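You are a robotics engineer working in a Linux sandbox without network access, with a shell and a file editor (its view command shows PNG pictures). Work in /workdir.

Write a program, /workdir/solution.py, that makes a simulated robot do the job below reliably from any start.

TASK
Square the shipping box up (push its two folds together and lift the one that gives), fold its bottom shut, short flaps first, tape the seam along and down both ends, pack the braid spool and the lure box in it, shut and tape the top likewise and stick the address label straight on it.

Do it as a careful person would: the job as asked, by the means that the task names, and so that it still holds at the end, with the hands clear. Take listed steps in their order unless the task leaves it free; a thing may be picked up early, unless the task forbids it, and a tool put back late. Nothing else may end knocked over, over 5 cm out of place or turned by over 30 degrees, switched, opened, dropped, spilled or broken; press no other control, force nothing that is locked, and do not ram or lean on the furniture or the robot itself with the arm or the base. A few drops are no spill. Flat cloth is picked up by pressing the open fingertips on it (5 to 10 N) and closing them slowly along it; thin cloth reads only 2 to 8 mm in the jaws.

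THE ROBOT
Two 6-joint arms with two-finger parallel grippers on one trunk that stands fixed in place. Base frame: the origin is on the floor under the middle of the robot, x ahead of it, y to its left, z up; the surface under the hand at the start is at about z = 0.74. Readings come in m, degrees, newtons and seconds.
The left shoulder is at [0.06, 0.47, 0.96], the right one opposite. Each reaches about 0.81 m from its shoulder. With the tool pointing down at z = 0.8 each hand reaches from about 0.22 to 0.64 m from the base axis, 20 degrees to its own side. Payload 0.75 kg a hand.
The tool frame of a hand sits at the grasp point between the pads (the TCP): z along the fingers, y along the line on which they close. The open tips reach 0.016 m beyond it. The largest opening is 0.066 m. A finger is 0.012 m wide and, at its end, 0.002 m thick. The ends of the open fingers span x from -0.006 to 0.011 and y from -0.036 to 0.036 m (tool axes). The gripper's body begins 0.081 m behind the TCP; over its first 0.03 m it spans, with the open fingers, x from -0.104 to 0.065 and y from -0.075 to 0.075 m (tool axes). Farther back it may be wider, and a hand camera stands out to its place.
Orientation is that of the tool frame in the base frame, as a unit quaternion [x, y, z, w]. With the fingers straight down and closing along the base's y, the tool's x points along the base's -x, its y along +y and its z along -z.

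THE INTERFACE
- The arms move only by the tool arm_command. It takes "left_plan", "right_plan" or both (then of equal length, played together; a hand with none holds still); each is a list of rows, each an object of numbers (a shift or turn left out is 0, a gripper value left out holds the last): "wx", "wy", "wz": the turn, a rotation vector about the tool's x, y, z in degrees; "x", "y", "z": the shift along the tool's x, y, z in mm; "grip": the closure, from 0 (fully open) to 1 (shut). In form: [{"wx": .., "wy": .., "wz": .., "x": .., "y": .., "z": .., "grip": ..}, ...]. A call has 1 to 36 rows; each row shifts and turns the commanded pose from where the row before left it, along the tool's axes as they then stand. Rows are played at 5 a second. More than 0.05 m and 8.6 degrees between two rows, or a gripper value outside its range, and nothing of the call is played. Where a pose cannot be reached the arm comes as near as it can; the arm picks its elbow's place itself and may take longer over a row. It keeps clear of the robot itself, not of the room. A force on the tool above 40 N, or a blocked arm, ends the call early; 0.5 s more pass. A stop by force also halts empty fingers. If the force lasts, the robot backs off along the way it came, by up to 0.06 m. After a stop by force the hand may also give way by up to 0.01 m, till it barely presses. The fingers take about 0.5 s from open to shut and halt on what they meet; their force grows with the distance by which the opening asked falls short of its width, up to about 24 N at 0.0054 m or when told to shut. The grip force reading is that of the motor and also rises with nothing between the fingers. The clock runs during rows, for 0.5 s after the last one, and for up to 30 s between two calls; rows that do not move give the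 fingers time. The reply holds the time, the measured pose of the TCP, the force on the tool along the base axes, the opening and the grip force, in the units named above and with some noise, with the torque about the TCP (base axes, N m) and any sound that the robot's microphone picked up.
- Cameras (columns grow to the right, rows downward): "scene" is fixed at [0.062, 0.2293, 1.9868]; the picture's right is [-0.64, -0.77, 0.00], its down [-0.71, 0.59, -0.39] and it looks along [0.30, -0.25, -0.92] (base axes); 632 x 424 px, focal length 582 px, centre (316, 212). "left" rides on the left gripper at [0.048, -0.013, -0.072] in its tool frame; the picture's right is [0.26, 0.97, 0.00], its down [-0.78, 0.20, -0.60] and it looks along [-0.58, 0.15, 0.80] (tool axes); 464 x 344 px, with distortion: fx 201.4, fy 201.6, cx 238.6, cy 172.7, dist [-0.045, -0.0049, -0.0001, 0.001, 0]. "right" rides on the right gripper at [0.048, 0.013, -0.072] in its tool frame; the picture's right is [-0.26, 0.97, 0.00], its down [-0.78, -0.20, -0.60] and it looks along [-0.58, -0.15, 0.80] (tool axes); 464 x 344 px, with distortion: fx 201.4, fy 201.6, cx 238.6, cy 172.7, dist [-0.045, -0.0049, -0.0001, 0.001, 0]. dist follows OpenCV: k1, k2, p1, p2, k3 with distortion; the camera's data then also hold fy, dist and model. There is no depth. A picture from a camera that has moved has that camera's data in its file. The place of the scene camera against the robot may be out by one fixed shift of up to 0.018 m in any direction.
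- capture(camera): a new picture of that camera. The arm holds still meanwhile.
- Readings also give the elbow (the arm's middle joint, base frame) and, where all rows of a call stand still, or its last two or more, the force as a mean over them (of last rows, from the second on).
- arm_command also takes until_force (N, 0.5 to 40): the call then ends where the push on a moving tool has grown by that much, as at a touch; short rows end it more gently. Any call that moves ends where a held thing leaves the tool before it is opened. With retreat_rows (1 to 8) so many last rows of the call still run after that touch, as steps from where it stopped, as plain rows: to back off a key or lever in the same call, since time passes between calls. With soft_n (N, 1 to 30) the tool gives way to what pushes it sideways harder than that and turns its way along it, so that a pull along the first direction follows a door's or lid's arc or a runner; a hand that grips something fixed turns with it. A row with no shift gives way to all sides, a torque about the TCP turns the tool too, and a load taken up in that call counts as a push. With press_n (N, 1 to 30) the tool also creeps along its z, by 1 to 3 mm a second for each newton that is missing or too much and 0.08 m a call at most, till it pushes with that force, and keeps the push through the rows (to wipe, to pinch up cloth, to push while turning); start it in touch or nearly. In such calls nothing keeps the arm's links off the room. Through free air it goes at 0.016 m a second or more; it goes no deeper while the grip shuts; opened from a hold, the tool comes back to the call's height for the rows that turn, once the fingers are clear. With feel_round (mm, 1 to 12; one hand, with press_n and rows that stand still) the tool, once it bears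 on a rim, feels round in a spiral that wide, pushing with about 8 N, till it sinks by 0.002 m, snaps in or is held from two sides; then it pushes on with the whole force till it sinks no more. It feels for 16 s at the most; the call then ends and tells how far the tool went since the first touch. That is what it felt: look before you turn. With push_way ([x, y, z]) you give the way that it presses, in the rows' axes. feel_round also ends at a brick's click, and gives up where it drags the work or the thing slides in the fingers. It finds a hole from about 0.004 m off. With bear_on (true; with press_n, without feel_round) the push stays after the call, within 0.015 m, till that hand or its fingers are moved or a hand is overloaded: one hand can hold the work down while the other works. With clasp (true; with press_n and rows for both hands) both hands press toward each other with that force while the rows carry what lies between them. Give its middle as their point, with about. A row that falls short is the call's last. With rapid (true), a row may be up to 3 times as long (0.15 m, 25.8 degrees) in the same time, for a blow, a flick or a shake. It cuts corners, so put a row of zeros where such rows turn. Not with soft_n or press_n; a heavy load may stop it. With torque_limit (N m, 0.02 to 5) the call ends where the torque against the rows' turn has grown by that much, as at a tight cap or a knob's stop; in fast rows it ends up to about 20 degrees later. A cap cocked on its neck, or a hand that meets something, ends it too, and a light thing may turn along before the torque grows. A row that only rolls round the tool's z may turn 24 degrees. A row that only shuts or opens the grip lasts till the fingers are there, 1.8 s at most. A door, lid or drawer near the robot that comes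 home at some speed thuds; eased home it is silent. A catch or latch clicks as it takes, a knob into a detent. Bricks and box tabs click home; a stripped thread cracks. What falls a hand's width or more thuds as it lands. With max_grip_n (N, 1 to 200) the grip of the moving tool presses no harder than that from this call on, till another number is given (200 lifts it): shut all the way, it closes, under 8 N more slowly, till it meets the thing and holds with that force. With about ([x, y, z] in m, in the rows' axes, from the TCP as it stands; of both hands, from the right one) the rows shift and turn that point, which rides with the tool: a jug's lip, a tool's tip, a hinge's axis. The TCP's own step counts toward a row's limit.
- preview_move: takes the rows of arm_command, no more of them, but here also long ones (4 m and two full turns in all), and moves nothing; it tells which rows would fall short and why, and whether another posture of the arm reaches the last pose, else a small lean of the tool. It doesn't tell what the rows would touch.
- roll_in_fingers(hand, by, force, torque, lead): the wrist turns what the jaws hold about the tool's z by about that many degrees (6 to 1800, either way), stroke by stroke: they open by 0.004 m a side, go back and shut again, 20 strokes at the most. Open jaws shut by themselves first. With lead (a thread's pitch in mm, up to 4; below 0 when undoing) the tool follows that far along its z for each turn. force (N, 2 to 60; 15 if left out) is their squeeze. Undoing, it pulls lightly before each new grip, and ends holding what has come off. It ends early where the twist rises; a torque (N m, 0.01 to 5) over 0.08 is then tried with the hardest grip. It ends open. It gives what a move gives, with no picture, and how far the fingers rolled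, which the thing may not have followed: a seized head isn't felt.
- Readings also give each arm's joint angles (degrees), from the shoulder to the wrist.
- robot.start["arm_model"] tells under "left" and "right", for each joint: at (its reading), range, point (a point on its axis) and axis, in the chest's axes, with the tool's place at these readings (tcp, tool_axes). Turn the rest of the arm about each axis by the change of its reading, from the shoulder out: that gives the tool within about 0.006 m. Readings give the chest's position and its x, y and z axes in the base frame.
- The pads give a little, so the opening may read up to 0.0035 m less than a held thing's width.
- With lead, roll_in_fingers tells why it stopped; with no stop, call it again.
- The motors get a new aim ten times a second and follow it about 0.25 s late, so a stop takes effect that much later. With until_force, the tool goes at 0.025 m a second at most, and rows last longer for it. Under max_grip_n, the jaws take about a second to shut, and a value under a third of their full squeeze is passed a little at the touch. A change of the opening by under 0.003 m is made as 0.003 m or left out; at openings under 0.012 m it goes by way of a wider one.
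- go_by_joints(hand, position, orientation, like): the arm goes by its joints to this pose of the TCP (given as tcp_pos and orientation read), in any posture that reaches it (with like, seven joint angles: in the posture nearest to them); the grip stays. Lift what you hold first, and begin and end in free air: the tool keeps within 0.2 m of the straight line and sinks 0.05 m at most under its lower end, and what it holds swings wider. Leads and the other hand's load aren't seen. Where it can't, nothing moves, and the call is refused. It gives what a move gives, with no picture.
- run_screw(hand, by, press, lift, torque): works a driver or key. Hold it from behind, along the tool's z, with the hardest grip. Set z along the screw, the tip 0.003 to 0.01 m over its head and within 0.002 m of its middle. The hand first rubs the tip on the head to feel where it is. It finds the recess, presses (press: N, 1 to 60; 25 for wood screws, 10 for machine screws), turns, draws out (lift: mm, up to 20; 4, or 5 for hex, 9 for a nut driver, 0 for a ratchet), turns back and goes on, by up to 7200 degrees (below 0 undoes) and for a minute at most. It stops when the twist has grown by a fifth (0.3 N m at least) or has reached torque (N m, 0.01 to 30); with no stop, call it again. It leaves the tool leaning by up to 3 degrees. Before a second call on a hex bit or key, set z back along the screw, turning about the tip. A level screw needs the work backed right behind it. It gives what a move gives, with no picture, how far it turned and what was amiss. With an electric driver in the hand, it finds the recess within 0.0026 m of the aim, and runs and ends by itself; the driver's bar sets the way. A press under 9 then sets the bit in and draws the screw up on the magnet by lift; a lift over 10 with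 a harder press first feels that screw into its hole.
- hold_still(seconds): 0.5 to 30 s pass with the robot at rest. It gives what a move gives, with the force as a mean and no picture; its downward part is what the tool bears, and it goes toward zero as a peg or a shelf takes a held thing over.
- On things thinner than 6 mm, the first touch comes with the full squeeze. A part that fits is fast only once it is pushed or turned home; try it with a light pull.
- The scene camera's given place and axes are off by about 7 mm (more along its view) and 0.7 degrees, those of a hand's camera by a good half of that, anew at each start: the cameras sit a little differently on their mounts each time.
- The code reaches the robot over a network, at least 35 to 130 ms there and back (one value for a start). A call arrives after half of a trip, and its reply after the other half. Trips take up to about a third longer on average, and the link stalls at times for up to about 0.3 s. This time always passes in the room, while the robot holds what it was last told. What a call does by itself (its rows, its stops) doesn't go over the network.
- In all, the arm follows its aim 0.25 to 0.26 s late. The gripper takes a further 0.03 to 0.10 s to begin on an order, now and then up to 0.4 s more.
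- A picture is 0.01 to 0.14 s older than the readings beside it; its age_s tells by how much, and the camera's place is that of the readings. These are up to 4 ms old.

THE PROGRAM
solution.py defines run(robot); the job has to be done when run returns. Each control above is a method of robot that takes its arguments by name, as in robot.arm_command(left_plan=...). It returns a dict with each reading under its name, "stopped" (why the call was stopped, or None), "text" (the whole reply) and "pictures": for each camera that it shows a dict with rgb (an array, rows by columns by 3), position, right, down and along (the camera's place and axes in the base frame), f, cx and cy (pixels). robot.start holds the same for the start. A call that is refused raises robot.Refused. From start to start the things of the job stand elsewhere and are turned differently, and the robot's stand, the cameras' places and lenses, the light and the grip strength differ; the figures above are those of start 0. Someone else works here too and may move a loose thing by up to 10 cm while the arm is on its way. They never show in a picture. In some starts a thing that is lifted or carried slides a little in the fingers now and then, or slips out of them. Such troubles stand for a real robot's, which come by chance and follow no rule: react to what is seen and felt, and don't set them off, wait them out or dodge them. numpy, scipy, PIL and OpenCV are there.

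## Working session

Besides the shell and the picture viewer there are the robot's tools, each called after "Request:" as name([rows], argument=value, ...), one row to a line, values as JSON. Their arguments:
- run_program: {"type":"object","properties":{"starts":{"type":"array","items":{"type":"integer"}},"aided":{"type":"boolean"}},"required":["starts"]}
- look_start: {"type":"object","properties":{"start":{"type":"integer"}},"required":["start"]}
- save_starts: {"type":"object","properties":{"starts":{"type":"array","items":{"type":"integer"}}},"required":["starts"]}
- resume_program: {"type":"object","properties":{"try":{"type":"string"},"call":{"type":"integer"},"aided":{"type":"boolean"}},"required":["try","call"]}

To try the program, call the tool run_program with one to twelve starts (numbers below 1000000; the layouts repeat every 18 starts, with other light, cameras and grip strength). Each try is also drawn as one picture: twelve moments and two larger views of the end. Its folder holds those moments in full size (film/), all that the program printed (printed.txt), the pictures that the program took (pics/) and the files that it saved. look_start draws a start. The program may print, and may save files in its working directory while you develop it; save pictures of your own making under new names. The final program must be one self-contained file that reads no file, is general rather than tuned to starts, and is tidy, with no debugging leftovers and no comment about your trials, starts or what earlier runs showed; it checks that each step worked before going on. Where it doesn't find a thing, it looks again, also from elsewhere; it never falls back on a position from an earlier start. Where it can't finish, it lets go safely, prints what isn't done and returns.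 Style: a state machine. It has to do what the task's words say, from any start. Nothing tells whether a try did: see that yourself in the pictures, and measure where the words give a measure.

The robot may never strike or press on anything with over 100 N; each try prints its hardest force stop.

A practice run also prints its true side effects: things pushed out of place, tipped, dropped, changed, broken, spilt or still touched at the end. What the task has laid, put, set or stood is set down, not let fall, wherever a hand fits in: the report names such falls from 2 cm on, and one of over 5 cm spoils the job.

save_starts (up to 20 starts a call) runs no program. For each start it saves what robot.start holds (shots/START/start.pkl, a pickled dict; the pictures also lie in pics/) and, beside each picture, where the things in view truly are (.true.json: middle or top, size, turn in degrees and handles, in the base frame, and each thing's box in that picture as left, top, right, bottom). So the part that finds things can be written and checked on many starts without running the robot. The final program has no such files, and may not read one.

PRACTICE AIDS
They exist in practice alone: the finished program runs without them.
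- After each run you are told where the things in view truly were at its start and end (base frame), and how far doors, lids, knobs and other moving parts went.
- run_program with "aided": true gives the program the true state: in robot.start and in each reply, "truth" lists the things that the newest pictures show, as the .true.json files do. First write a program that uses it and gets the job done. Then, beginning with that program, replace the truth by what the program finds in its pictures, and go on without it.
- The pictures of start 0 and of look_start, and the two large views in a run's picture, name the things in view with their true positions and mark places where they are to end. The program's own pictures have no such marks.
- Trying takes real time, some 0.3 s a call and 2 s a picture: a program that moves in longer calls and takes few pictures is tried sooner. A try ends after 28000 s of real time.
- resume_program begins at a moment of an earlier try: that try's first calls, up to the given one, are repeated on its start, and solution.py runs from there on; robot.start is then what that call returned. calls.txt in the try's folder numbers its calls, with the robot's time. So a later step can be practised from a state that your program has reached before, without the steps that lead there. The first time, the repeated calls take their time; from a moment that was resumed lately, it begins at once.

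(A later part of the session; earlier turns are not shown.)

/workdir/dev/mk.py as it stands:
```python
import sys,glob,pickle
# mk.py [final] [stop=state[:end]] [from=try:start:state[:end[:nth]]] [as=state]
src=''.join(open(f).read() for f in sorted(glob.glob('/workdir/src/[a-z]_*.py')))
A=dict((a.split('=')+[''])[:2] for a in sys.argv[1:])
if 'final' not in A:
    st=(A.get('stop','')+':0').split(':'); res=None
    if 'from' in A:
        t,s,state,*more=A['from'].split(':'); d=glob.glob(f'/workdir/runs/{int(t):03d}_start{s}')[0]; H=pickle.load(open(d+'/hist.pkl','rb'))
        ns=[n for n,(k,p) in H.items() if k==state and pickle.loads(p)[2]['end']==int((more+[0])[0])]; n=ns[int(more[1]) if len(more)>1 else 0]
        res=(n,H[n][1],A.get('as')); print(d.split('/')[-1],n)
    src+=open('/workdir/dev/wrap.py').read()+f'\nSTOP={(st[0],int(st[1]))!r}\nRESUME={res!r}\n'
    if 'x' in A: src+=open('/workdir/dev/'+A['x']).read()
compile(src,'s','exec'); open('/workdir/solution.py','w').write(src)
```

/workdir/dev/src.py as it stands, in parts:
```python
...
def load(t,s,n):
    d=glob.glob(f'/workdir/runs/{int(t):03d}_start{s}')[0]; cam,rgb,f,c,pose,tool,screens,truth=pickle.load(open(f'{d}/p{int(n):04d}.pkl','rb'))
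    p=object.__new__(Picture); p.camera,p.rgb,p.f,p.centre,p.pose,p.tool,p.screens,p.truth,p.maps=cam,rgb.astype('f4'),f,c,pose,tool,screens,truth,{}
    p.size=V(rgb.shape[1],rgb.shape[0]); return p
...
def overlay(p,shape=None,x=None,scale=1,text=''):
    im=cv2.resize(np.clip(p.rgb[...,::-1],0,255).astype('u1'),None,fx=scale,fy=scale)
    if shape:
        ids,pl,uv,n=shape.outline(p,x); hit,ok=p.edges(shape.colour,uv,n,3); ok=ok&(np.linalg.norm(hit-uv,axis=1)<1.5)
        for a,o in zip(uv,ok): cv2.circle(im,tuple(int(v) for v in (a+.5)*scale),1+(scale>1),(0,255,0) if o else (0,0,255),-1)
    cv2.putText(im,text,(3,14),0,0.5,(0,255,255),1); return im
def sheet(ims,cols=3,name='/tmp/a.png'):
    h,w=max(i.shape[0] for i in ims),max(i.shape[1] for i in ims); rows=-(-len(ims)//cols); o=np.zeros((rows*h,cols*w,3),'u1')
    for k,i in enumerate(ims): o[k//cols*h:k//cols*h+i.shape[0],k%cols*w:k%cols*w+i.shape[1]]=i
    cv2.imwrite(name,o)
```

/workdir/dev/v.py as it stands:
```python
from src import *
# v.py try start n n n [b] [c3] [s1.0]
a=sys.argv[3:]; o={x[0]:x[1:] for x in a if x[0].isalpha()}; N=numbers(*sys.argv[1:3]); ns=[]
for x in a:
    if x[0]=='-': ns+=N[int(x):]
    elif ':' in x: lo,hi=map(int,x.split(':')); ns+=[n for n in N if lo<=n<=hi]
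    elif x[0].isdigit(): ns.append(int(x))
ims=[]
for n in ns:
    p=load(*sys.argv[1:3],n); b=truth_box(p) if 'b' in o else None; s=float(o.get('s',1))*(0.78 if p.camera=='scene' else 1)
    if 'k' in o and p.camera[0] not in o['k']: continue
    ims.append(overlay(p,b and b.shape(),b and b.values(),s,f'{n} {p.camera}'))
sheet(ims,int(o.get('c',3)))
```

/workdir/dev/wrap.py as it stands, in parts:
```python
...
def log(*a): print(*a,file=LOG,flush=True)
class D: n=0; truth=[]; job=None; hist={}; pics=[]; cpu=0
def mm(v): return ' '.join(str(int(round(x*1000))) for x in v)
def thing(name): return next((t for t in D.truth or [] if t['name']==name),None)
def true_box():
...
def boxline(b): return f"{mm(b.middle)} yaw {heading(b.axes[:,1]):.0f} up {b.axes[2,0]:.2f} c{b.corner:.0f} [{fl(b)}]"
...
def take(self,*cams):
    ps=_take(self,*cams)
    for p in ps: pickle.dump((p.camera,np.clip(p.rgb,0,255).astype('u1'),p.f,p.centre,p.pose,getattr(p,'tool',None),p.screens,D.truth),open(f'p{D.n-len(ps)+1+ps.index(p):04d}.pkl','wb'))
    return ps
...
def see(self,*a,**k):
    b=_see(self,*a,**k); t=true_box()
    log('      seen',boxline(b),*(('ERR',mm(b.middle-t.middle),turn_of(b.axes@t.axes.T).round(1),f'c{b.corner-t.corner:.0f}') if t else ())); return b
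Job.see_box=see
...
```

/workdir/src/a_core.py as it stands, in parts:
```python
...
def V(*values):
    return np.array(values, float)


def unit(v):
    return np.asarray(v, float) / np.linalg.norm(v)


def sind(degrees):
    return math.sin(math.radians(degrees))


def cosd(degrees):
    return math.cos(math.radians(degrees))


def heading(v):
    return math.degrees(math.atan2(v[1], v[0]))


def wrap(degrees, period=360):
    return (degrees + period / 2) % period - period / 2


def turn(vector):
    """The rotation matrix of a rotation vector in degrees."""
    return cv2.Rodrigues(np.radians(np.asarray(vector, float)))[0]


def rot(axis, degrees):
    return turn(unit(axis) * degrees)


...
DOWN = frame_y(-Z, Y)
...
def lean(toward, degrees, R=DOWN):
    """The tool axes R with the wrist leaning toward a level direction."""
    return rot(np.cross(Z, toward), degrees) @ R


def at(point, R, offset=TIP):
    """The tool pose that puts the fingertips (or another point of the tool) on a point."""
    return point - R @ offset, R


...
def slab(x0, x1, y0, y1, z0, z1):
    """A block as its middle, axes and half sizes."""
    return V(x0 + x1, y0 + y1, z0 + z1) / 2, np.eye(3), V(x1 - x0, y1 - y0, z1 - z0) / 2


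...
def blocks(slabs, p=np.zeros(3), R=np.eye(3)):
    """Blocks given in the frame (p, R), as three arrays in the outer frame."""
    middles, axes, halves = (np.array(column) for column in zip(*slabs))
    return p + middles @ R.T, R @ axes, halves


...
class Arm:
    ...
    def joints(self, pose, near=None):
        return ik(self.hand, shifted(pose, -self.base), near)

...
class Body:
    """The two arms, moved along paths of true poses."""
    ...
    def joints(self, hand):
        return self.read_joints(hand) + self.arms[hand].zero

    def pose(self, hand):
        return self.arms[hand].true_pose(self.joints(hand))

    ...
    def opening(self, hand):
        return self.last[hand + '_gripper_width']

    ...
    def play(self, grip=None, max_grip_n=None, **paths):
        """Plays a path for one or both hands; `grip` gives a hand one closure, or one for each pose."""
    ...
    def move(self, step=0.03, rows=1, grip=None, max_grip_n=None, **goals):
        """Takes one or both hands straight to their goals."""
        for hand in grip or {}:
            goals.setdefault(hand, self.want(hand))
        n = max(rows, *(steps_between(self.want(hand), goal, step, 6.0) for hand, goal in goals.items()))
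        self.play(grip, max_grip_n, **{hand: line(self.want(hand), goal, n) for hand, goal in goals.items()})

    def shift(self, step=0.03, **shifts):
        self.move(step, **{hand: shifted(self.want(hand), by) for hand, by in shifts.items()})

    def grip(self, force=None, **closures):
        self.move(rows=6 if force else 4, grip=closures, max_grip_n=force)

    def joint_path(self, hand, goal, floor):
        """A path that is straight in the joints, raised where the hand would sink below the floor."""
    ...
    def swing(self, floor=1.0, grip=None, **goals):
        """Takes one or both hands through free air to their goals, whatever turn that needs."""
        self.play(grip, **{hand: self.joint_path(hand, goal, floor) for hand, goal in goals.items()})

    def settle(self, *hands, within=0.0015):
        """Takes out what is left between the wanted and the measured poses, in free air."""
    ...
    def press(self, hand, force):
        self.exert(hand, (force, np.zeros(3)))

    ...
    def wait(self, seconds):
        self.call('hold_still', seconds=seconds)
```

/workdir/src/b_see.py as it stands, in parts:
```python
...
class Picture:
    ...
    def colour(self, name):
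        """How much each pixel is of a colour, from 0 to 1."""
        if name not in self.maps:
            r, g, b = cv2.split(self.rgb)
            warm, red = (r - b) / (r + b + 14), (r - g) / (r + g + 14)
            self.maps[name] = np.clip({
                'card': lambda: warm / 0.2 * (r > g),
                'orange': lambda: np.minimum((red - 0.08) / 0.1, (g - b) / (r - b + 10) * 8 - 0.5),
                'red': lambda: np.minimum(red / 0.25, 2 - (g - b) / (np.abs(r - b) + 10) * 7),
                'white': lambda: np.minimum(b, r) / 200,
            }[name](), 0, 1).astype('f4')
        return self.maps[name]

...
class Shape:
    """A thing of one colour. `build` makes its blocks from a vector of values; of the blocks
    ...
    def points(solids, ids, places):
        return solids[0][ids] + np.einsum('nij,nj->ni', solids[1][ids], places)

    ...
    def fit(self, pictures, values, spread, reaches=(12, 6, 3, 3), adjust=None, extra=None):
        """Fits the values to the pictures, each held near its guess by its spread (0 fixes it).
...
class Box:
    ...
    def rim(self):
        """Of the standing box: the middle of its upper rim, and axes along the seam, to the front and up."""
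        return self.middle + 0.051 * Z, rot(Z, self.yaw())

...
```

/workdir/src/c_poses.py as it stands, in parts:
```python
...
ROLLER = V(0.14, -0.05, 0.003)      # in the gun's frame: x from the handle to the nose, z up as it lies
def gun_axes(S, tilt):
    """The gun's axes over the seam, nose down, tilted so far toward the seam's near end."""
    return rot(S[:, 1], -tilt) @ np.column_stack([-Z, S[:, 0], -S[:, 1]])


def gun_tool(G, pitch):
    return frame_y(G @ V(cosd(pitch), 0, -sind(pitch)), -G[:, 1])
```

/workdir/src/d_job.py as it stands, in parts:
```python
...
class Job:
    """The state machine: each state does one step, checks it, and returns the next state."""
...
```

View /tmp/a.png

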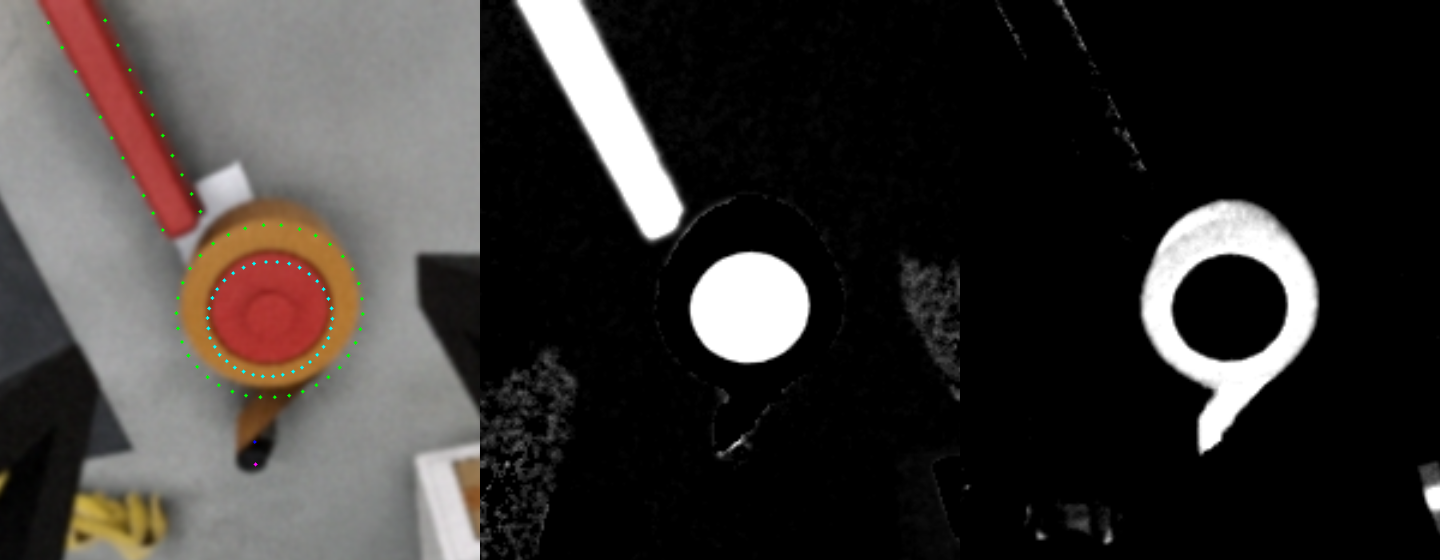

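```bash
cd /workdir; grep -ho '"name": "[a-z ]*gun"' shots/*/pics/*.true.json | sort | uniq -c; cat > dev/x1.py <<'E'
def exp(self):
    body=self.body
    for p,R in (((0.42,-0.47,0.93),DOWN),((0.36,-0.40,0.93),lean(Y,15)),((0.40,-0.56,0.93),lean(-Y,25,rot(Z,60)@DOWN)),((0.36,-0.47,0.92),lean(-X,15,rot(Z,-170)@DOWN)),((0.45,-0.42,0.92),rot(Z,-90)@DOWN)):
        body.swing(0.9,right=(V(*p),R)); self.eyes.take('right')
    t=thing('red tape gun'); c=V(*t['centre'])+V(-0.006,0.001,0); yaw=t['yaw']
    G=rot(Z,yaw); tip=c+G@V(-0.048,-0.017,-0.006); R=gun_tool(G,90)
    log(body.arms['right'].joints(at(tip,R)).round())
    body.swing(0.9,right=at(tip+0.07*Z,R)); body.settle('right'); self.eyes.take('right')
    body.move(0.015,right=at(tip,R)); body.settle('right'); self.eyes.take('right')
    body.grip(10,right=1); self.eyes.take('right'); r=0.195
    body.play(right=[at(tip+G@V(r*(1-cosd(a)),0,r*sind(a)),R) for a in range(3,31,3)]); self.eyes.take('right')
    body.grip(200,right=1); body.press('right',4*Z); body.move(right=(V(0.40,-0.48,1.05),R)); self.eyes.take('right','scene')
    m,S=self.box.rim(); G=gun_axes(S,0)
    body.swing(0.9,right=at(m+S@V(0.18,-0.03,0.02)+G@V(-0.196,0.036,-0.002),gun_tool(G,65))); self.eyes.take('right','scene','left')
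Job.exp=exp
E
python3 dev/mk.py from=73:0:fetch_gun as=exp x=x1.py
```

```text
     21 "name": "red tape gun"
073_start0 145
```

Request:
resume_program(try="073_start0", call=145, aided=true)

```text
start 0: the program ran to its end; ended at 380 s after 31 calls; force stops 0; side effects: order carton back bottom is still touched; order carton front bottom is still touched; order gun is still touched; picture: runs/074_start0/film.png
truly, at the start (base frame, m): shipping box middle [0.4, -0.09, 0.742], turned -90.0 degrees; braid spool middle [0.358, 0.067, 0.76], turned -87.0 degrees; shipping box inside top [0.355, -0.09, 0.828], turned -90.0 degrees; lure box middle [0.29, 0.14, 0.757], turned -87.0 degrees; address label middle [0.52, 0.14, 0.815], turned -90.0 degrees; shipping box front bottom flap middle [0.306, -0.09, 0.742], turned to 0.0 degrees (shut 90.0, open 0.0); shipping box left bottom flap middle [0.31, -0.055, 0.749], turned to 0.0 degrees (shut 90.0, open 0.0); shipping box back bottom flap middle [0.306, -0.26, 0.752], turned to 0.0 degrees (shut 90.0, open 0.0); shipping box left wall middle [0.4, -0.055, 0.749], turned to 2.0 degrees (shut 90.0, open 0.0); shipping box back wall middle [0.4, -0.26, 0.752], turned to 178.0 degrees (shut 90.0, open 0.0); shipping box front top flap middle [0.494, -0.09, 0.742], turned to 0.0 degrees (shut 90.0, open 0.0); shipping box left top flap middle [0.49, -0.055, 0.749], turned to 0.0 degrees (shut 90.0, open 0.0); shipping box back top flap middle [0.494, -0.26, 0.752], turned to 0.0 degrees (shut 90.0, open 0.0); label feeder middle [0.546, 0.14, 0.777], turned -90.0 degrees; red tape gun middle [0.414, -0.491, 0.769], turned 10.0 degrees; leaflet middle [0.734, -0.175, 0.873], turned -90.0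 degrees
truly, at the end (base frame, m): shipping box middle [0.446, -0.032, 0.876], turned 145.0 degrees; braid spool middle [0.358, 0.068, 0.76], turned -87.0 degrees; shipping box inside top [0.396, -0.103, 0.921], turned 145.0 degrees; lure box middle [0.29, 0.14, 0.757], turned -87.0 degrees; address label middle [0.52, 0.14, 0.815], turned -90.0 degrees; shipping box front bottom flap middle [0.421, -0.068, 0.927], turned to 90.3 degrees (shut 90.0, open 0.0); shipping box back bottom flap middle [0.366, -0.135, 0.927], turned to 90.3 degrees (shut 90.0, open 0.0); shipping box left bottom flap middle [0.459, -0.146, 0.923], turned to 90.0 degrees (shut 90.0, open 0.0); red tape gun middle [0.576, -0.246, 1.106], turned 55.0 degrees; shipping box right bottom flap middle [0.328, -0.057, 0.923], turned to 90.0 degrees (shut 90.0, open 0.0); shipping box back wall middle [0.341, -0.17, 0.876], turned to 92.3 degrees (shut 90.0, open 0.0); shipping box right wall middle [0.294, -0.031, 0.876], turned to 87.7 degrees (shut 90.0, open 0.0); shipping box right top flap middle [0.294, -0.031, 0.787], turned to 0.0 degrees (shut 90.0, open 0.0); label feeder middle [0.546, 0.14, 0.777], turned -90.0 degrees; leaflet middle [0.734, -0.175, 0.873], turned -90.0 degrees
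truly, parts that move: shipping box front bottom flap turns from 90 (shut) to 0 (open) degrees: 0 at the start, -9.5 to 90.3 on the way, 90.3 at the end; shipping box left bottom flap turns from 90 (shut) to 0 (open) degrees: 0 at the start, 0 to 144.3 on the way, 90 at the end; shipping box back bottom flap turns from 90 (shut) to 0 (open) degrees: 0 at the start, -49 to 90.3 on the way, 90.3 at the end; shipping box left wall turns from 90 (shut) to 0 (open) degrees: 2 at the start, 2 to 135 on the way, 87.7 at the end; shipping box back wall turns from 90 (shut) to 0 (open) degrees: 178 at the start, 45 to 178 on the way, 92.3 at the end; shipping box front top flap turns from 90 (shut) to 0 (open) degrees: 0 at the start, 0 to 6.6 on the way, 0.6 at the end; shipping box left top flap turns from 90 (shut) to 0 (open) degrees: 0 at the start, -0.1 to 0 on the way, -0.1 at the end; shipping box back top flap turns from 90 (shut) to 0 (open) degrees: 0 at the start, -1.8 to 3.5 on the way, 3.3 at the end
```

```bash
cd /workdir; W=130 dev/L 74 0 | head -40; cd dev; python3 v.py 74 0 0:999 c5 s0.65
```

```text
== exp end 0 at call 145 cpu 0
#146 t329 |r 420 -468 929 e 0 2 -1 F 0 0 2 w65.6 || 394 -101 876 yaw -35 up -1.00 c88 [90 90 90 ? 1 -0 3 ?]
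#148 t331 |r 359 -398 930 e -1 2 0 F 6 2 -1 w65.6
#150 t337 |r 401 -559 931 e 1 1 1 F -4 3 -0 w65.6
#152 t345 |r 370 -489 920 e 10 -19 0 F 5 -2 -1 w65.6
#153 t347 |r 361 -468 920 e 1 2 0 F 6 -1 -1 w65.6
#155 t351 |r 449 -419 920 e -1 1 0 F -6 -0 -2 w65.6
[ -8.  17. 131.   0.  32. 162.]
#157 t355 |r 365 -513 848 e 1 2 -1 F 6 0 -2 w65.6
#158 t356 |r 363 -513 848 e 0 2 -1 F 5 -0 -3 w65.6
#159 t357 |r 363 -515 849 e -1 0 0 F 6 0 -2 w65.6
#161 t358 |r 363 -517 779 e 0 -1 0 F 1 -1 2 w65.6
#162 t359 |r 364 -514 778 e 0 1 -1 F -4 0 1 w65.6
#164 t363 |r 365 -514 779 e 2 2 0 F -2 1 1 w22.0
#166 t366 |r 387 -508 874 e -2 2 -3 F 0 -1 -7 w22.0
#168 t368 |r 387 -508 875 e -2 2 -2 F 0 -0 -8 w21.8
#169 t370 |r 396 -478 1050 e -4 2 0 F 0 0 -7 w21.8
#172 t378 |r 520 -283 1127 e -19 -23 -23 F -8 -2 -7 w21.8 || 394 -101 876 yaw -35 up -1.00 c88 [90 90 90 90 1 -0 3 ?]
#173 t380 |r 539 -261 1152 e -1 -1 2 F -7 -2 -6 w21.8
```

View /tmp/a.png

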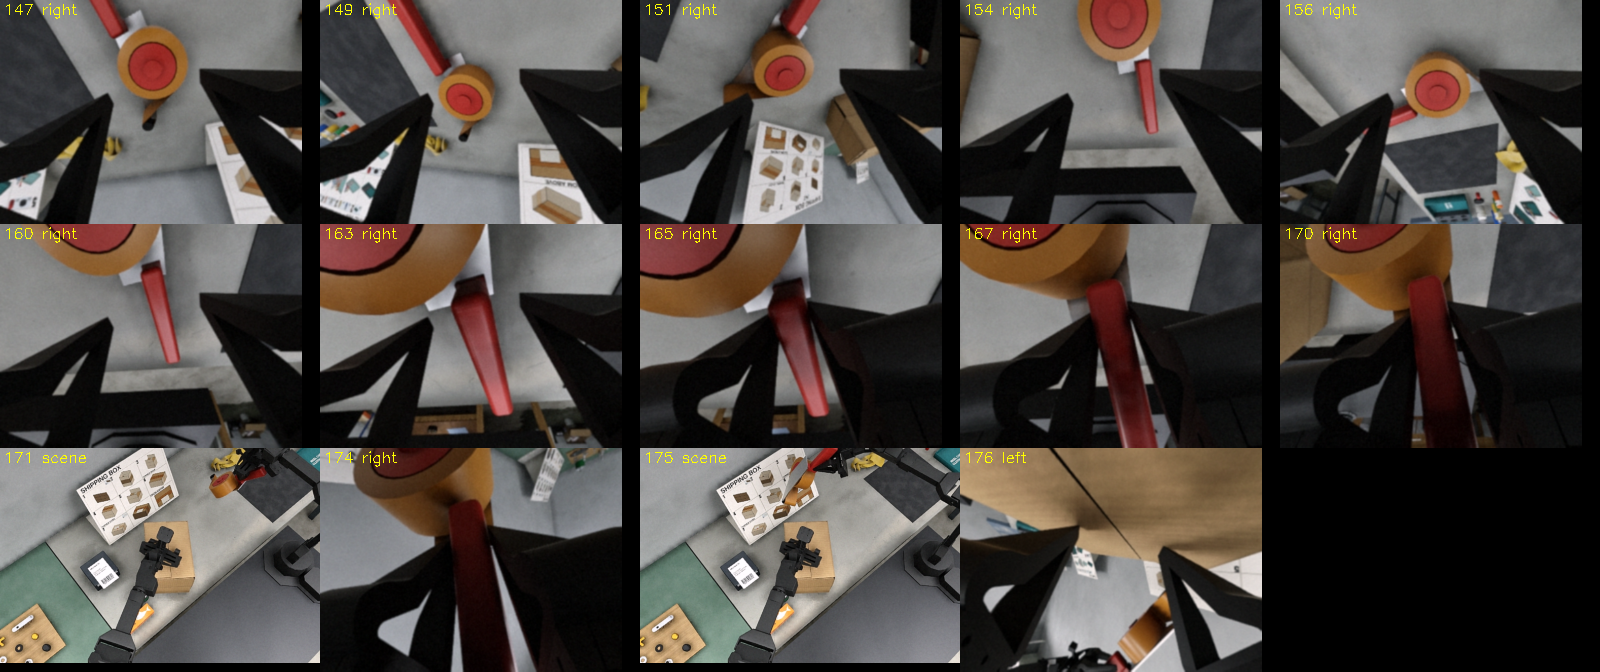

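```bash
cd /workdir/dev; sed -i "s/(g - b) \/ (r - b + 10) \* 8/(g - b) \/ (np.abs(r - b) + 10) * 8/" ../src/b_see.py; cat > t3.py <<'E'
from src import *
P=[load(74,0,n) for n in(147,149,151,154,156,160,163)]; D.truth=P[0].truth; t=thing('red tape gun')
c=V(*t['centre'])+V(-0.006,0.001,0); G=rot(Z,t['yaw'])
def build(x): return blocks([slab(*x[:6]),(x[6:9],np.eye(3),V(x[9],x[9],0))],c,G)
sh=Shape('red',build,discs=(1,),pitch=0.006)
x,share,left=sh.fit(P,V(-.153,-.033,-.029,-.005,-.016,.016,.04,.005,.027,.038),[0.005]*10,(16,10,6,3,3))
print((x*1000).round(1),share,(left*1000).round(1))
def roll(y): 
    return blocks([(y[:3],rot(Z,a),V(y[3],y[3]*math.tan(math.pi/24),y[4])) for a in range(0,180,15)],c,G)
s2=Shape('orange',roll,pitch=0.006)
y,share,left=s2.fit(P,V(.035,.005,0.003,.057,.024),[0.005]*5,(16,10,6,3,3))
print((y*1000).round(1),share,(left*1000).round(1))
sheet([overlay(p,sh,x) for p in P[:6]]+[overlay(p,s2,y) for p in P[:3]])
E
python3 t3.py
```

```text
[-145.8  -25.8  -29.9   -5.9  -17.8   14.2   32.9    8.1   24.5   38. ] 0.5564853556485355 [3.5 3.5 3.5 3.5 3.5 3.5 0.1 0.2 0.3 5. ]
[39.2  5.1 -6.4 57.  24. ] 0.3859060402684564 [0.1 0.1 0.4 5.  5. ]
```

View /tmp/a.png

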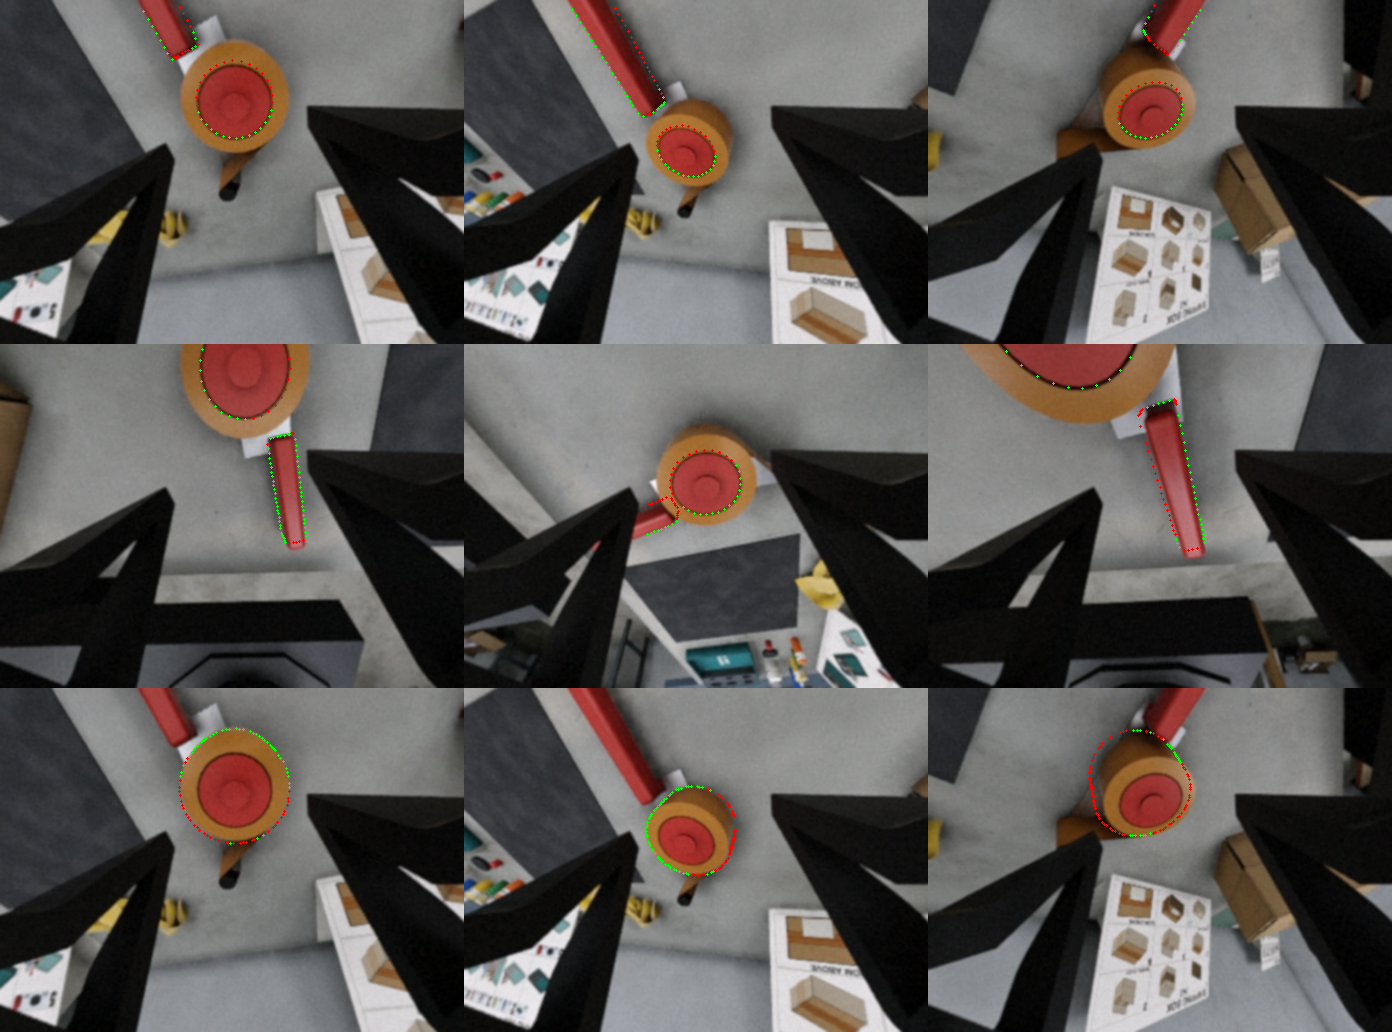

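```bash
cd /workdir/dev; cat > sized.py <<'E'
from src import *
class Sized(Shape):
    def edge_points(s,solids):
        i,p,w=Shape.edge_points(s,solids); h=np.maximum(solids[2][i],1e-6); return i,p/h,w/h
    @staticmethod
    def points(solids,ids,places): return solids[0][ids]+np.einsum('nij,nj->ni',solids[1][ids],places*np.maximum(solids[2][ids],1e-6))
E
sed -i 's/from src import/from sized import/; s/=Shape(/=Sized(/' t3.py; python3 t3.py
```

```text
[-157.1  -25.1  -29.5   -7.6  -14.2   15.2   33.7    8.2   27.1   36. ] 0.8239130434782609 [0.7 0.2 0.1 0.1 0.6 0.3 0.2 0.1 0.3 0.1]
[33.9  8.1  2.9 52.4 23.9] 0.6869565217391305 [0.1 0.1 0.3 0.1 0.4]
```

View /tmp/a.png

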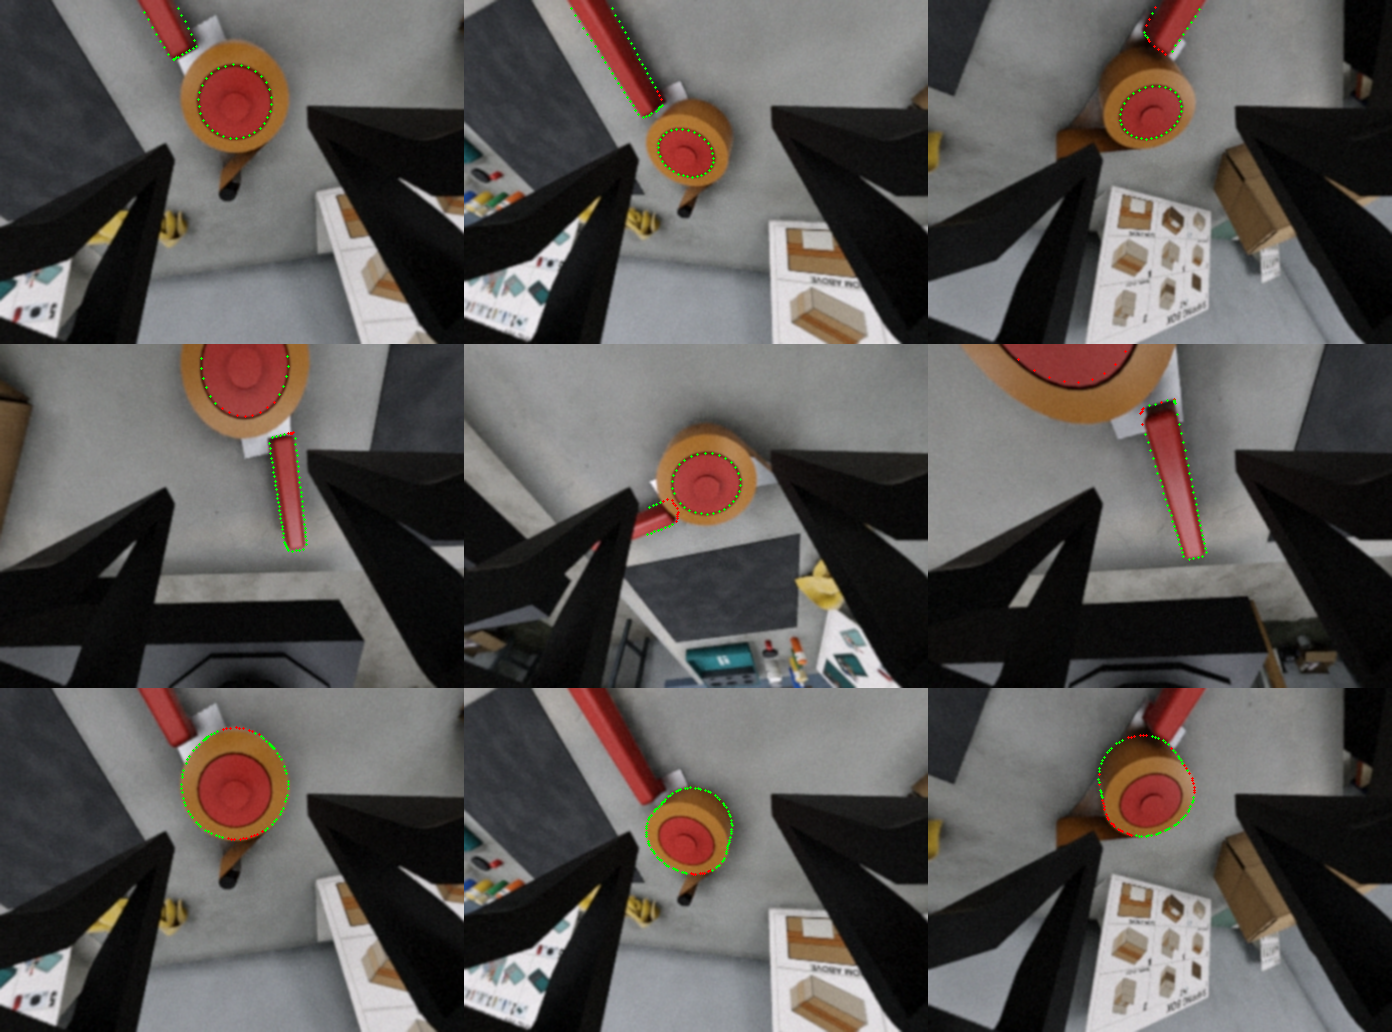

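```bash
cd /workdir/dev; cat > t4.py <<'E'
from src import *
H=V(-0.05,-0.017,0)
def rigid(colour,slabs,discs=(),pose=(np.zeros(3),np.eye(3))):
    p,R=pose
    return Shape(colour,lambda x:blocks(slabs,p+R@x[:3],R@turn((0,0,x[3]))@turn((x[4],x[5],0))),discs,0.006)
SL=[slab(-0.107,0.022,-0.011,0.011,-0.015,0.015),(V(0.082,0.0267,0.027),np.eye(3),V(0.036,0.036,0))]
ims=[]
for n in(165,167,170,174):
    p=load(74,0,n); D.truth=p.truth; t=thing('red tape gun'); P,R=p.tool
    c=V(*t['centre'])+V(-0.006,0.001,0); h=V(*t['handles'][0])+V(-0.006,0.001,0); gy=-R[:,1]; d=c-h; gx=unit(d-gy*(d@gy)); gz=np.cross(gx,gy)
    de=math.degrees(math.atan2(d@gy,d@gx))-10.4; G=rot(gz,de)@np.column_stack([gx,gy,gz]); Q=c+G@ROLLER
    print(n,'true roller',mm(R.T@(Q-P)),'psi',round(math.degrees(math.atan2(gx@R[:,0],gx@R[:,2]))),round(de),mm(R.T@(c+G@H-P)))
    for psi in(90,65,55,45):
        G=R@gun_tool(np.eye(3),psi).T; o=P+R@V(0,0,0.01)
        sh=rigid('red',SL,(1,),(o,G)); x,share,left=sh.fit([p],np.zeros(6),(0.008,0.002,0.006,2,2,10),(40,24,12,6,3,3))
        G2=G@turn((0,0,x[3]))@turn((x[4],x[5],0)); Q=o+G@x[:3]+G2@(ROLLER-H)
        print('   ',psi,mm(R.T@(Q-P)),'psi',round(psi-x[5]),mm(x[:3]),x[3:].round(1),round(share,2),left[5].round(2))
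        if psi==55: ims.append(overlay(p,sh,x))
    ims.append(cv2.cvtColor((p.colour('red')*255).astype('u1'),cv2.COLOR_GRAY2BGR))
sheet(ims[2:],3)
E
python3 t4.py
```

```text
165 true roller 186 33 8 psi 90 0 -4 -2 10
    90 182 46 -21 psi 98 -3 -2 1 [-3.8 -2.2 -7.9] 0.63 0.62
    65 173 28 93 psi 67 1 0 -12 [ 1.5 -0.  -2.1] 0.45 3.48
    55 162 26 114 psi 60 3 0 -12 [ 2.2  0.5 -5.1] 0.52 3.45
    45 161 26 116 psi 60 5 0 -12 [  2.4  -0.1 -14.5] 0.38 3.49
167 true roller 162 30 104 psi 58 0 -1 -1 7
    90 181 59 13 psi 90 -2 3 -8 [-8.9 -1.5 -0.4] 0.67 0.89
    65 152 27 123 psi 52 -2 0 -1 [ 2.  -1.8 12.7] 0.79 1.96
    55 151 27 125 psi 52 -2 0 0 [ 2.  -1.8  3.5] 0.8 1.96
    45 149 26 127 psi 51 -2 -1 0 [ 2.3 -1.6 -5.6] 0.8 1.93
170 true roller 119 31 153 psi 37 0 2 -2 3
    90 186 32 -22 psi 101 -1 0 -6 [  0.5   1.  -10.6] 0.45 3.12
    65 116 23 164 psi 37 0 0 -3 [ 2.8  2.2 28.2] 0.77 1.19
    55 114 22 165 psi 36 0 0 -2 [ 2.9  2.2 18.8] 0.81 1.1
    45 113 22 166 psi 36 1 0 -2 [3.1 1.9 9.2] 0.81 1.06
174 true roller 108 34 163 psi 33 0 0 1 6
    90 176 32 -45 psi 110 -3 0 -11 [  0.8   2.  -19.8] 0.41 4.62
    65 105 26 171 psi 33 0 0 -3 [ 2.   1.8 31.9] 0.84 0.85
    55 105 25 172 psi 33 0 0 -3 [ 2.1  1.6 22. ] 0.84 0.85
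    45 105 25 172 psi 33 1 0 -3 [ 2.2  1.3 12.2] 0.84 0.84
```

View /tmp/a.png

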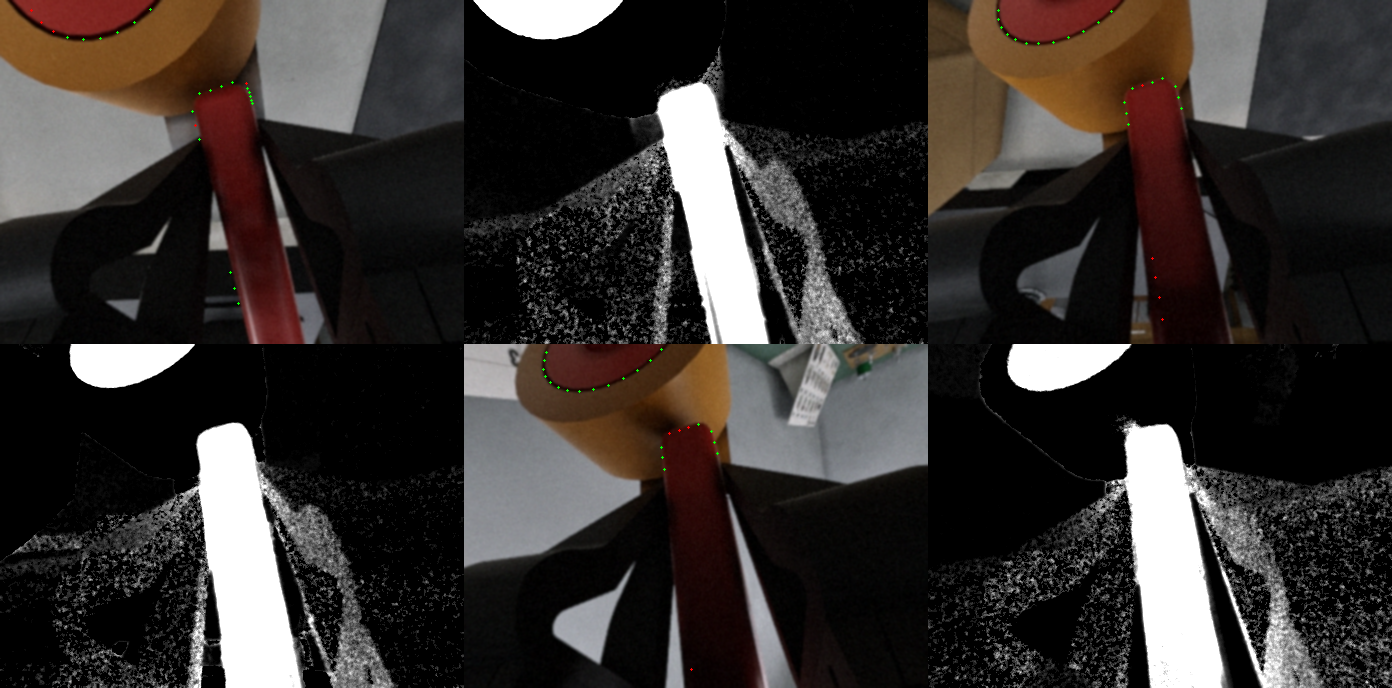

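```bash
cd /workdir; grep -h 'gun:' runs/055_start4/log.txt runs/058_start4/log.txt runs/060_start4/log.txt | cut -c1-120 | head -48; tail -15 runs/074_start0/calls.txt | cut -c1-200; sed -n '/^class Bot/,/^def /p' dev/lib.py | head -5; grep -n "grip_force" dev/lib.py | head
```

```text
    gun: grip [-186.   31.   -5.] psi 90 de -1
    gun: grip [-184.   33.   -4.] psi 60 de -0
    gun: grip [-184.   33.   -4.] psi 60 de 0
    gun: grip [-185.   35.   -4.] psi 60 de -1
    gun: grip [-194.   35.    0.] psi 65 de 0 roller [177. -58.  11.] lam -0 off -11
    gun: grip [-194.   35.   -3.] psi 65 de 0 roller [174. -61.  11.] lam -0 off -11 felt [2.6 1.2 3.6]
    gun: grip [-196.   35.   -2.] psi 65 de -0 roller [167.  -4. -20.] lam -20 off -1 felt [6.2 1.6 2.4]
    gun: grip [-196.   36.   -2.] psi 65 de -0 roller [149.  -2. -51.] lam -20 off -0 felt [-1.7  0.2  4.9]
    gun: grip [-197.   38.   -2.] psi 67 de 8 roller [135.  -7. -61.] lam -13 off -2 felt [-5.4  2.4  3. ]
    gun: grip [-197.   39.   -2.] psi 68 de 10 roller [136.  -5. -41.] lam -2 off -3 felt [-1.   3.   4.4]
    gun: grip [-196.   39.   -2.] psi 67 de 9 roller [135.   2. -17.] lam 4 off -3 felt [-2.7  2.   4.7]
    gun: grip [-195.   39.   -2.] psi 68 de 10 roller [136.  -2. -10.] lam 8 off -3 felt [-2.1  1.9  4. ]
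    gun: grip [-195.   39.   -2.] psi 68 de 10 roller [136.  -2.  -7.] lam 8 off -3 felt [-1.2  2.   5.5]
    gun: grip [-196.   39.   -2.] psi 67 de 10 roller [135.  -0.  -3.] lam 8 off -3 felt [-2.2  1.6  5.7]
    gun: grip [-196.   38.   -2.] psi 68 de 9 roller [129.   2.   8.] lam 7 off -2 felt [1.7 3.1 3.1]
    gun: grip [-197.   37.   -2.] psi 68 de 3 roller [100.   2.  17.] lam 0 off -3 felt [1.8 2.4 2.1]
    gun: grip [-198.   37.   -3.] psi 67 de -1 roller [85. -1. 16.] lam 1 off -2 felt [ 2.5  2.1 -4.6]
    gun: grip [-196.   37.   -4.] psi 67 de 0 roller [42. -1. 15.] lam 11 off -2 felt [ 2.   2.9 -0.7]
    gun: grip [-195.   34.   -5.] psi 67 de 1 roller [ 5. -0. 16.] lam 18 off -2 felt [ 1.7  3.3 -1.2]
    gun: grip [-192.   31.   -4.] psi 66 de 1 roller [-30.   1.  16.] lam 25 off -2 felt [1.1 4.4 0.4]
    gun: grip [-189.   29.   -4.] psi 66 de 1 roller [-84.   4.  16.] lam 31 off -1 felt [0.3 2.9 0.2]
    gun: grip [-187.   28.   -4.] psi 65 de 1 roller [-117.    4.   16.] lam 39 off -0 felt [-0.4  5.1 -0.2]
    gun: grip [-185.   27.   -3.] psi 65 de 1 roller [-140.   -4.    6.] lam 49 off -1 felt [0.1 3.8 2.6]
    gun: grip [-185.   26.   -4.] psi 64 de 1 roller [-151.    1.    4.] lam 59 off -0 felt [0.1 4.6 1.7]
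    gun: grip [-185.   26.   -4.] psi 64 de 1 roller [-97.  -0.  17.] lam 70 off -3 felt [1.1 1.2 1.3]
    gun: grip [-185.   26.   -4.] psi 65 de 1 roller [-92.   2.  17.] lam 74 off -3 felt [-0.6  1.4 -1.8]
    gun: grip [-185.   26.   -4.] psi 65 de 3 roller [-91.   3.  15.] lam 77 off -2 felt [-1.   0.6 -3.9]
    gun: grip [-186.   26.   -4.] psi 65 de 8 roller [-85.   0.  16.] lam 82 off -3 felt [-1.2 -1.7 -4.7]
    gun: grip [-187.   28.   -4.] psi 65 de 1 roller [-115.    3.   16.] lam 40 off -1 felt [-0.3  3.6  1.8]
    gun: grip [-186.   27.   -4.] psi 65 de 1 roller [-152.    1.    6.] lam 48 off -0 felt [-0.8  4.   2.4]
    gun: grip [-185.   27.   -4.] psi 64 de 1 roller [-148.    2.  -13.] lam 59 off 0 felt [0.  1.7 1.3]
    gun: grip [-185.   27.   -4.] psi 64 de -0 roller [-130.   -1.  -12.] lam 61 off -0 felt [ 3.4 -1.9  2.7]
    gun: grip [-184.   27.   -4.] psi 64 de -1 roller [-131.    3.  -26.] lam 60 off 1 felt [ 2.7  1.2 -0.1]
    gun: grip [-184.   27.   -3.] psi 64 de -2 roller [-130.    1.  -46.] lam 60 off 0 felt [ 2.5 -1.5 -0.6]
    gun: grip [-184.   27.   -4.] psi 64 de -2 roller [-173.   -3.  -48.] lam 54 off 0 felt [-0.   2.9  2. ]
    gun: grip [-187.   28.   -3.] psi 65 de -1 roller [-191.   -1.   -3.] lam 34 off 0 felt [0.2 1.2 5.1]
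    gun: grip [-190.   27.   -4.] psi 65 de -1 roller [-218.   -0.   65.] lam 14 off -0 felt [-0.7 -0.4  5.4]
    gun: grip [-189.   35.   -7.] psi 61 de -2 felt [ 4.2 -0.4  6.2]
    gun: grip [-188.   33.   -7.] psi 61 de -0 felt [ 0.3 -0.7  0.9]
    gun: grip [-188.   33.   -6.] psi 57 de -1 felt [ 1.2 -0.5 -0.9]
    gun: grip [-192.   31.   -5.] psi 90 de 1 felt [ 2.7 -0.6 -5.1]
162 359.2 s arm_command
163 359.2 s capture
164 363.4 s arm_command
165 363.4 s capture
166 366.0 s arm_command
167 366.1 s capture
168 367.8 s arm_command
169 369.6 s arm_command
170 369.6 s capture
171 369.7 s capture
172 377.5 s arm_command
173 379.5 s arm_command
174 379.5 s capture
175 379.6 s capture
176 379.6 s capture
class Bot:
    def __init__(s, robot):
        s.r = robot; s.last = robot.start; s.truth=robot.start.get('truth'); s.n=0
        if 'left_tcp_pos' not in s.last: s.last=robot.hold_still(seconds=0.5); s.n+=1
        s.arm = {h: Arm(h,s.pose(h)) for h in HANDS}; s.mem={}; s.hist={}
```

```bash
cd /workdir; grep -B1 'gun:' runs/055_start4/log.txt | grep '^#' | cut -c1-150; python3 - <<'E'
s=open('dev/wrap.py').read()
s=s.replace("""w{self.opening(h)*1000:.1f}\"""","""w{self.opening(h)*1000:.1f} g{r[h+'_grip_force']:.0f}\"""")
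s=s.replace("_call=Body.call;","""def true_gun(tool,shift=0):
    t=thing('red tape gun')
    if not t: return None
    P,R=tool; c=V(*t['centre'])+shift; h=V(*t['handles'][0])+shift; gy=-R[:,1]; d=c-h; gx=unit(d-gy*(d@gy)); gz=np.cross(gx,gy)
    de=math.degrees(math.atan2(d@gy,d@gx))-10.4; G=rot(gz,de)@np.column_stack([gx,gy,gz])
    return c+G@V(-0.05,-0.017,0),G,math.degrees(math.atan2(gx@R[:,0],gx@R[:,2])),de
_call=Body.call;""")
s=s.replace("    b=true_box(); now=","""    if 'right' in hands and 0.015<self.opening('right')<0.03 and thing('red tape gun'):
        tool=self.pose('right'); g=true_gun(tool,getattr(D.job,'dev_shift',0)); o+=f" GUN {mm(tool[1].T@(g[0]-tool[0]))} psi {g[2]:.0f} de {g[3]:.0f}"
        b=true_box()
        if b and g[0][2]>0.9:
            m=b.middle+0.051*Z+getattr(D.job,'dev_shift',0); S=rot(Z,wrap(heading(b.axes[:,1])+35,180)-35); gx=S.T@g[1][:,0]
            o+=f" Q {mm(S.T@(g[0]+g[1]@V(0.19,-0.033,0.003)-m))} tilt {math.degrees(math.atan2(gx[0],-gx[2])):.0f} off {math.degrees(math.asin(gx[1])):.0f}"
    b=true_box(); now=""")
s=s.replace("    log('      seen',boxline(b)","    if t and not hasattr(self,'dev_shift'): self.dev_shift=(b.middle-t.middle)*V(1,1,0)\n    log('      seen',boxline(b)")
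open('dev/wrap.py','w').write(s)
E
cat > dev/x1.py <<'E'
def exp(self):
    body=self.body; self.dev_shift=V(-0.006,0.001,0)
    body.swing(0.9,right=(V(0.40,-0.47,0.95),rot(Z,-170)@DOWN)); self.eyes.take('right')
    t=thing('red tape gun'); c=V(*t['centre'])+V(-0.006,0.001,0); yaw=t['yaw']
    G=rot(Z,yaw); tip=c+G@V(-0.046,-0.017,-0.018); R=gun_tool(G,90)
    body.swing(0.9,right=at(tip+0.07*Z,R)); body.settle('right')
    body.move(0.015,right=at(tip,R)); body.settle('right')
    body.grip(10,right=1); r=0.195
    body.play(right=[at(tip+G@V(r*(1-cosd(a)),0,r*sind(a)),R) for a in range(3,31,3)]); self.eyes.take('right')
    body.grip(200,right=1); body.grip(200,right=1); body.press('right',4*Z)
    for k in range(4): body.shift(0.01,right=0.02*Z)
    body.wait(3); body.move(right=(V(0.40,-0.48,1.05),R)); self.eyes.take('right')
    m,S=self.box.rim(); G=gun_axes(S,0); goal=at(m+S@V(0.18,-0.03,0.02)+G@V(-0.196,0.036,-0.012),gun_tool(G,60))
    log(body.arms['right'].q.round(),body.arms['right'].joints(goal).round())
    path=body.joint_path('right',goal,0.9)
    for k in range(0,len(path),8): body.play(right=path[k:k+8])
    self.eyes.take('right')
Job.exp=exp
E
python3 dev/mk.py from=73:0:fetch_gun as=exp x=x1.py
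```

```text
#135  r 421 -515 780 e 2 1 1 F 0 0 0 w22 |q -7 23 118 0 39 163 r 0 0 0
#136  r 442 -510 872 e -3 1 -4 F -1 0 -7 w22 |q -6 15 107 0 58 164 r 1 1 0
#137  r 442 -510 873 e -3 1 -4 F -2 -1 -8 w22 |q -6 15 107 0 58 164 r 1 1 0
#138  r 397 -480 1044 e -3 0 -6 F 0 -1 -8 w22 |q -2 -4 96 0 87 168 r 0 1 0
#140  r 540 -260 1137 e -1 -2 -7 F -8 -2 -8 w22 |q 11 7 81 45 56 -59 r 0 1 0
073_start0 145
```

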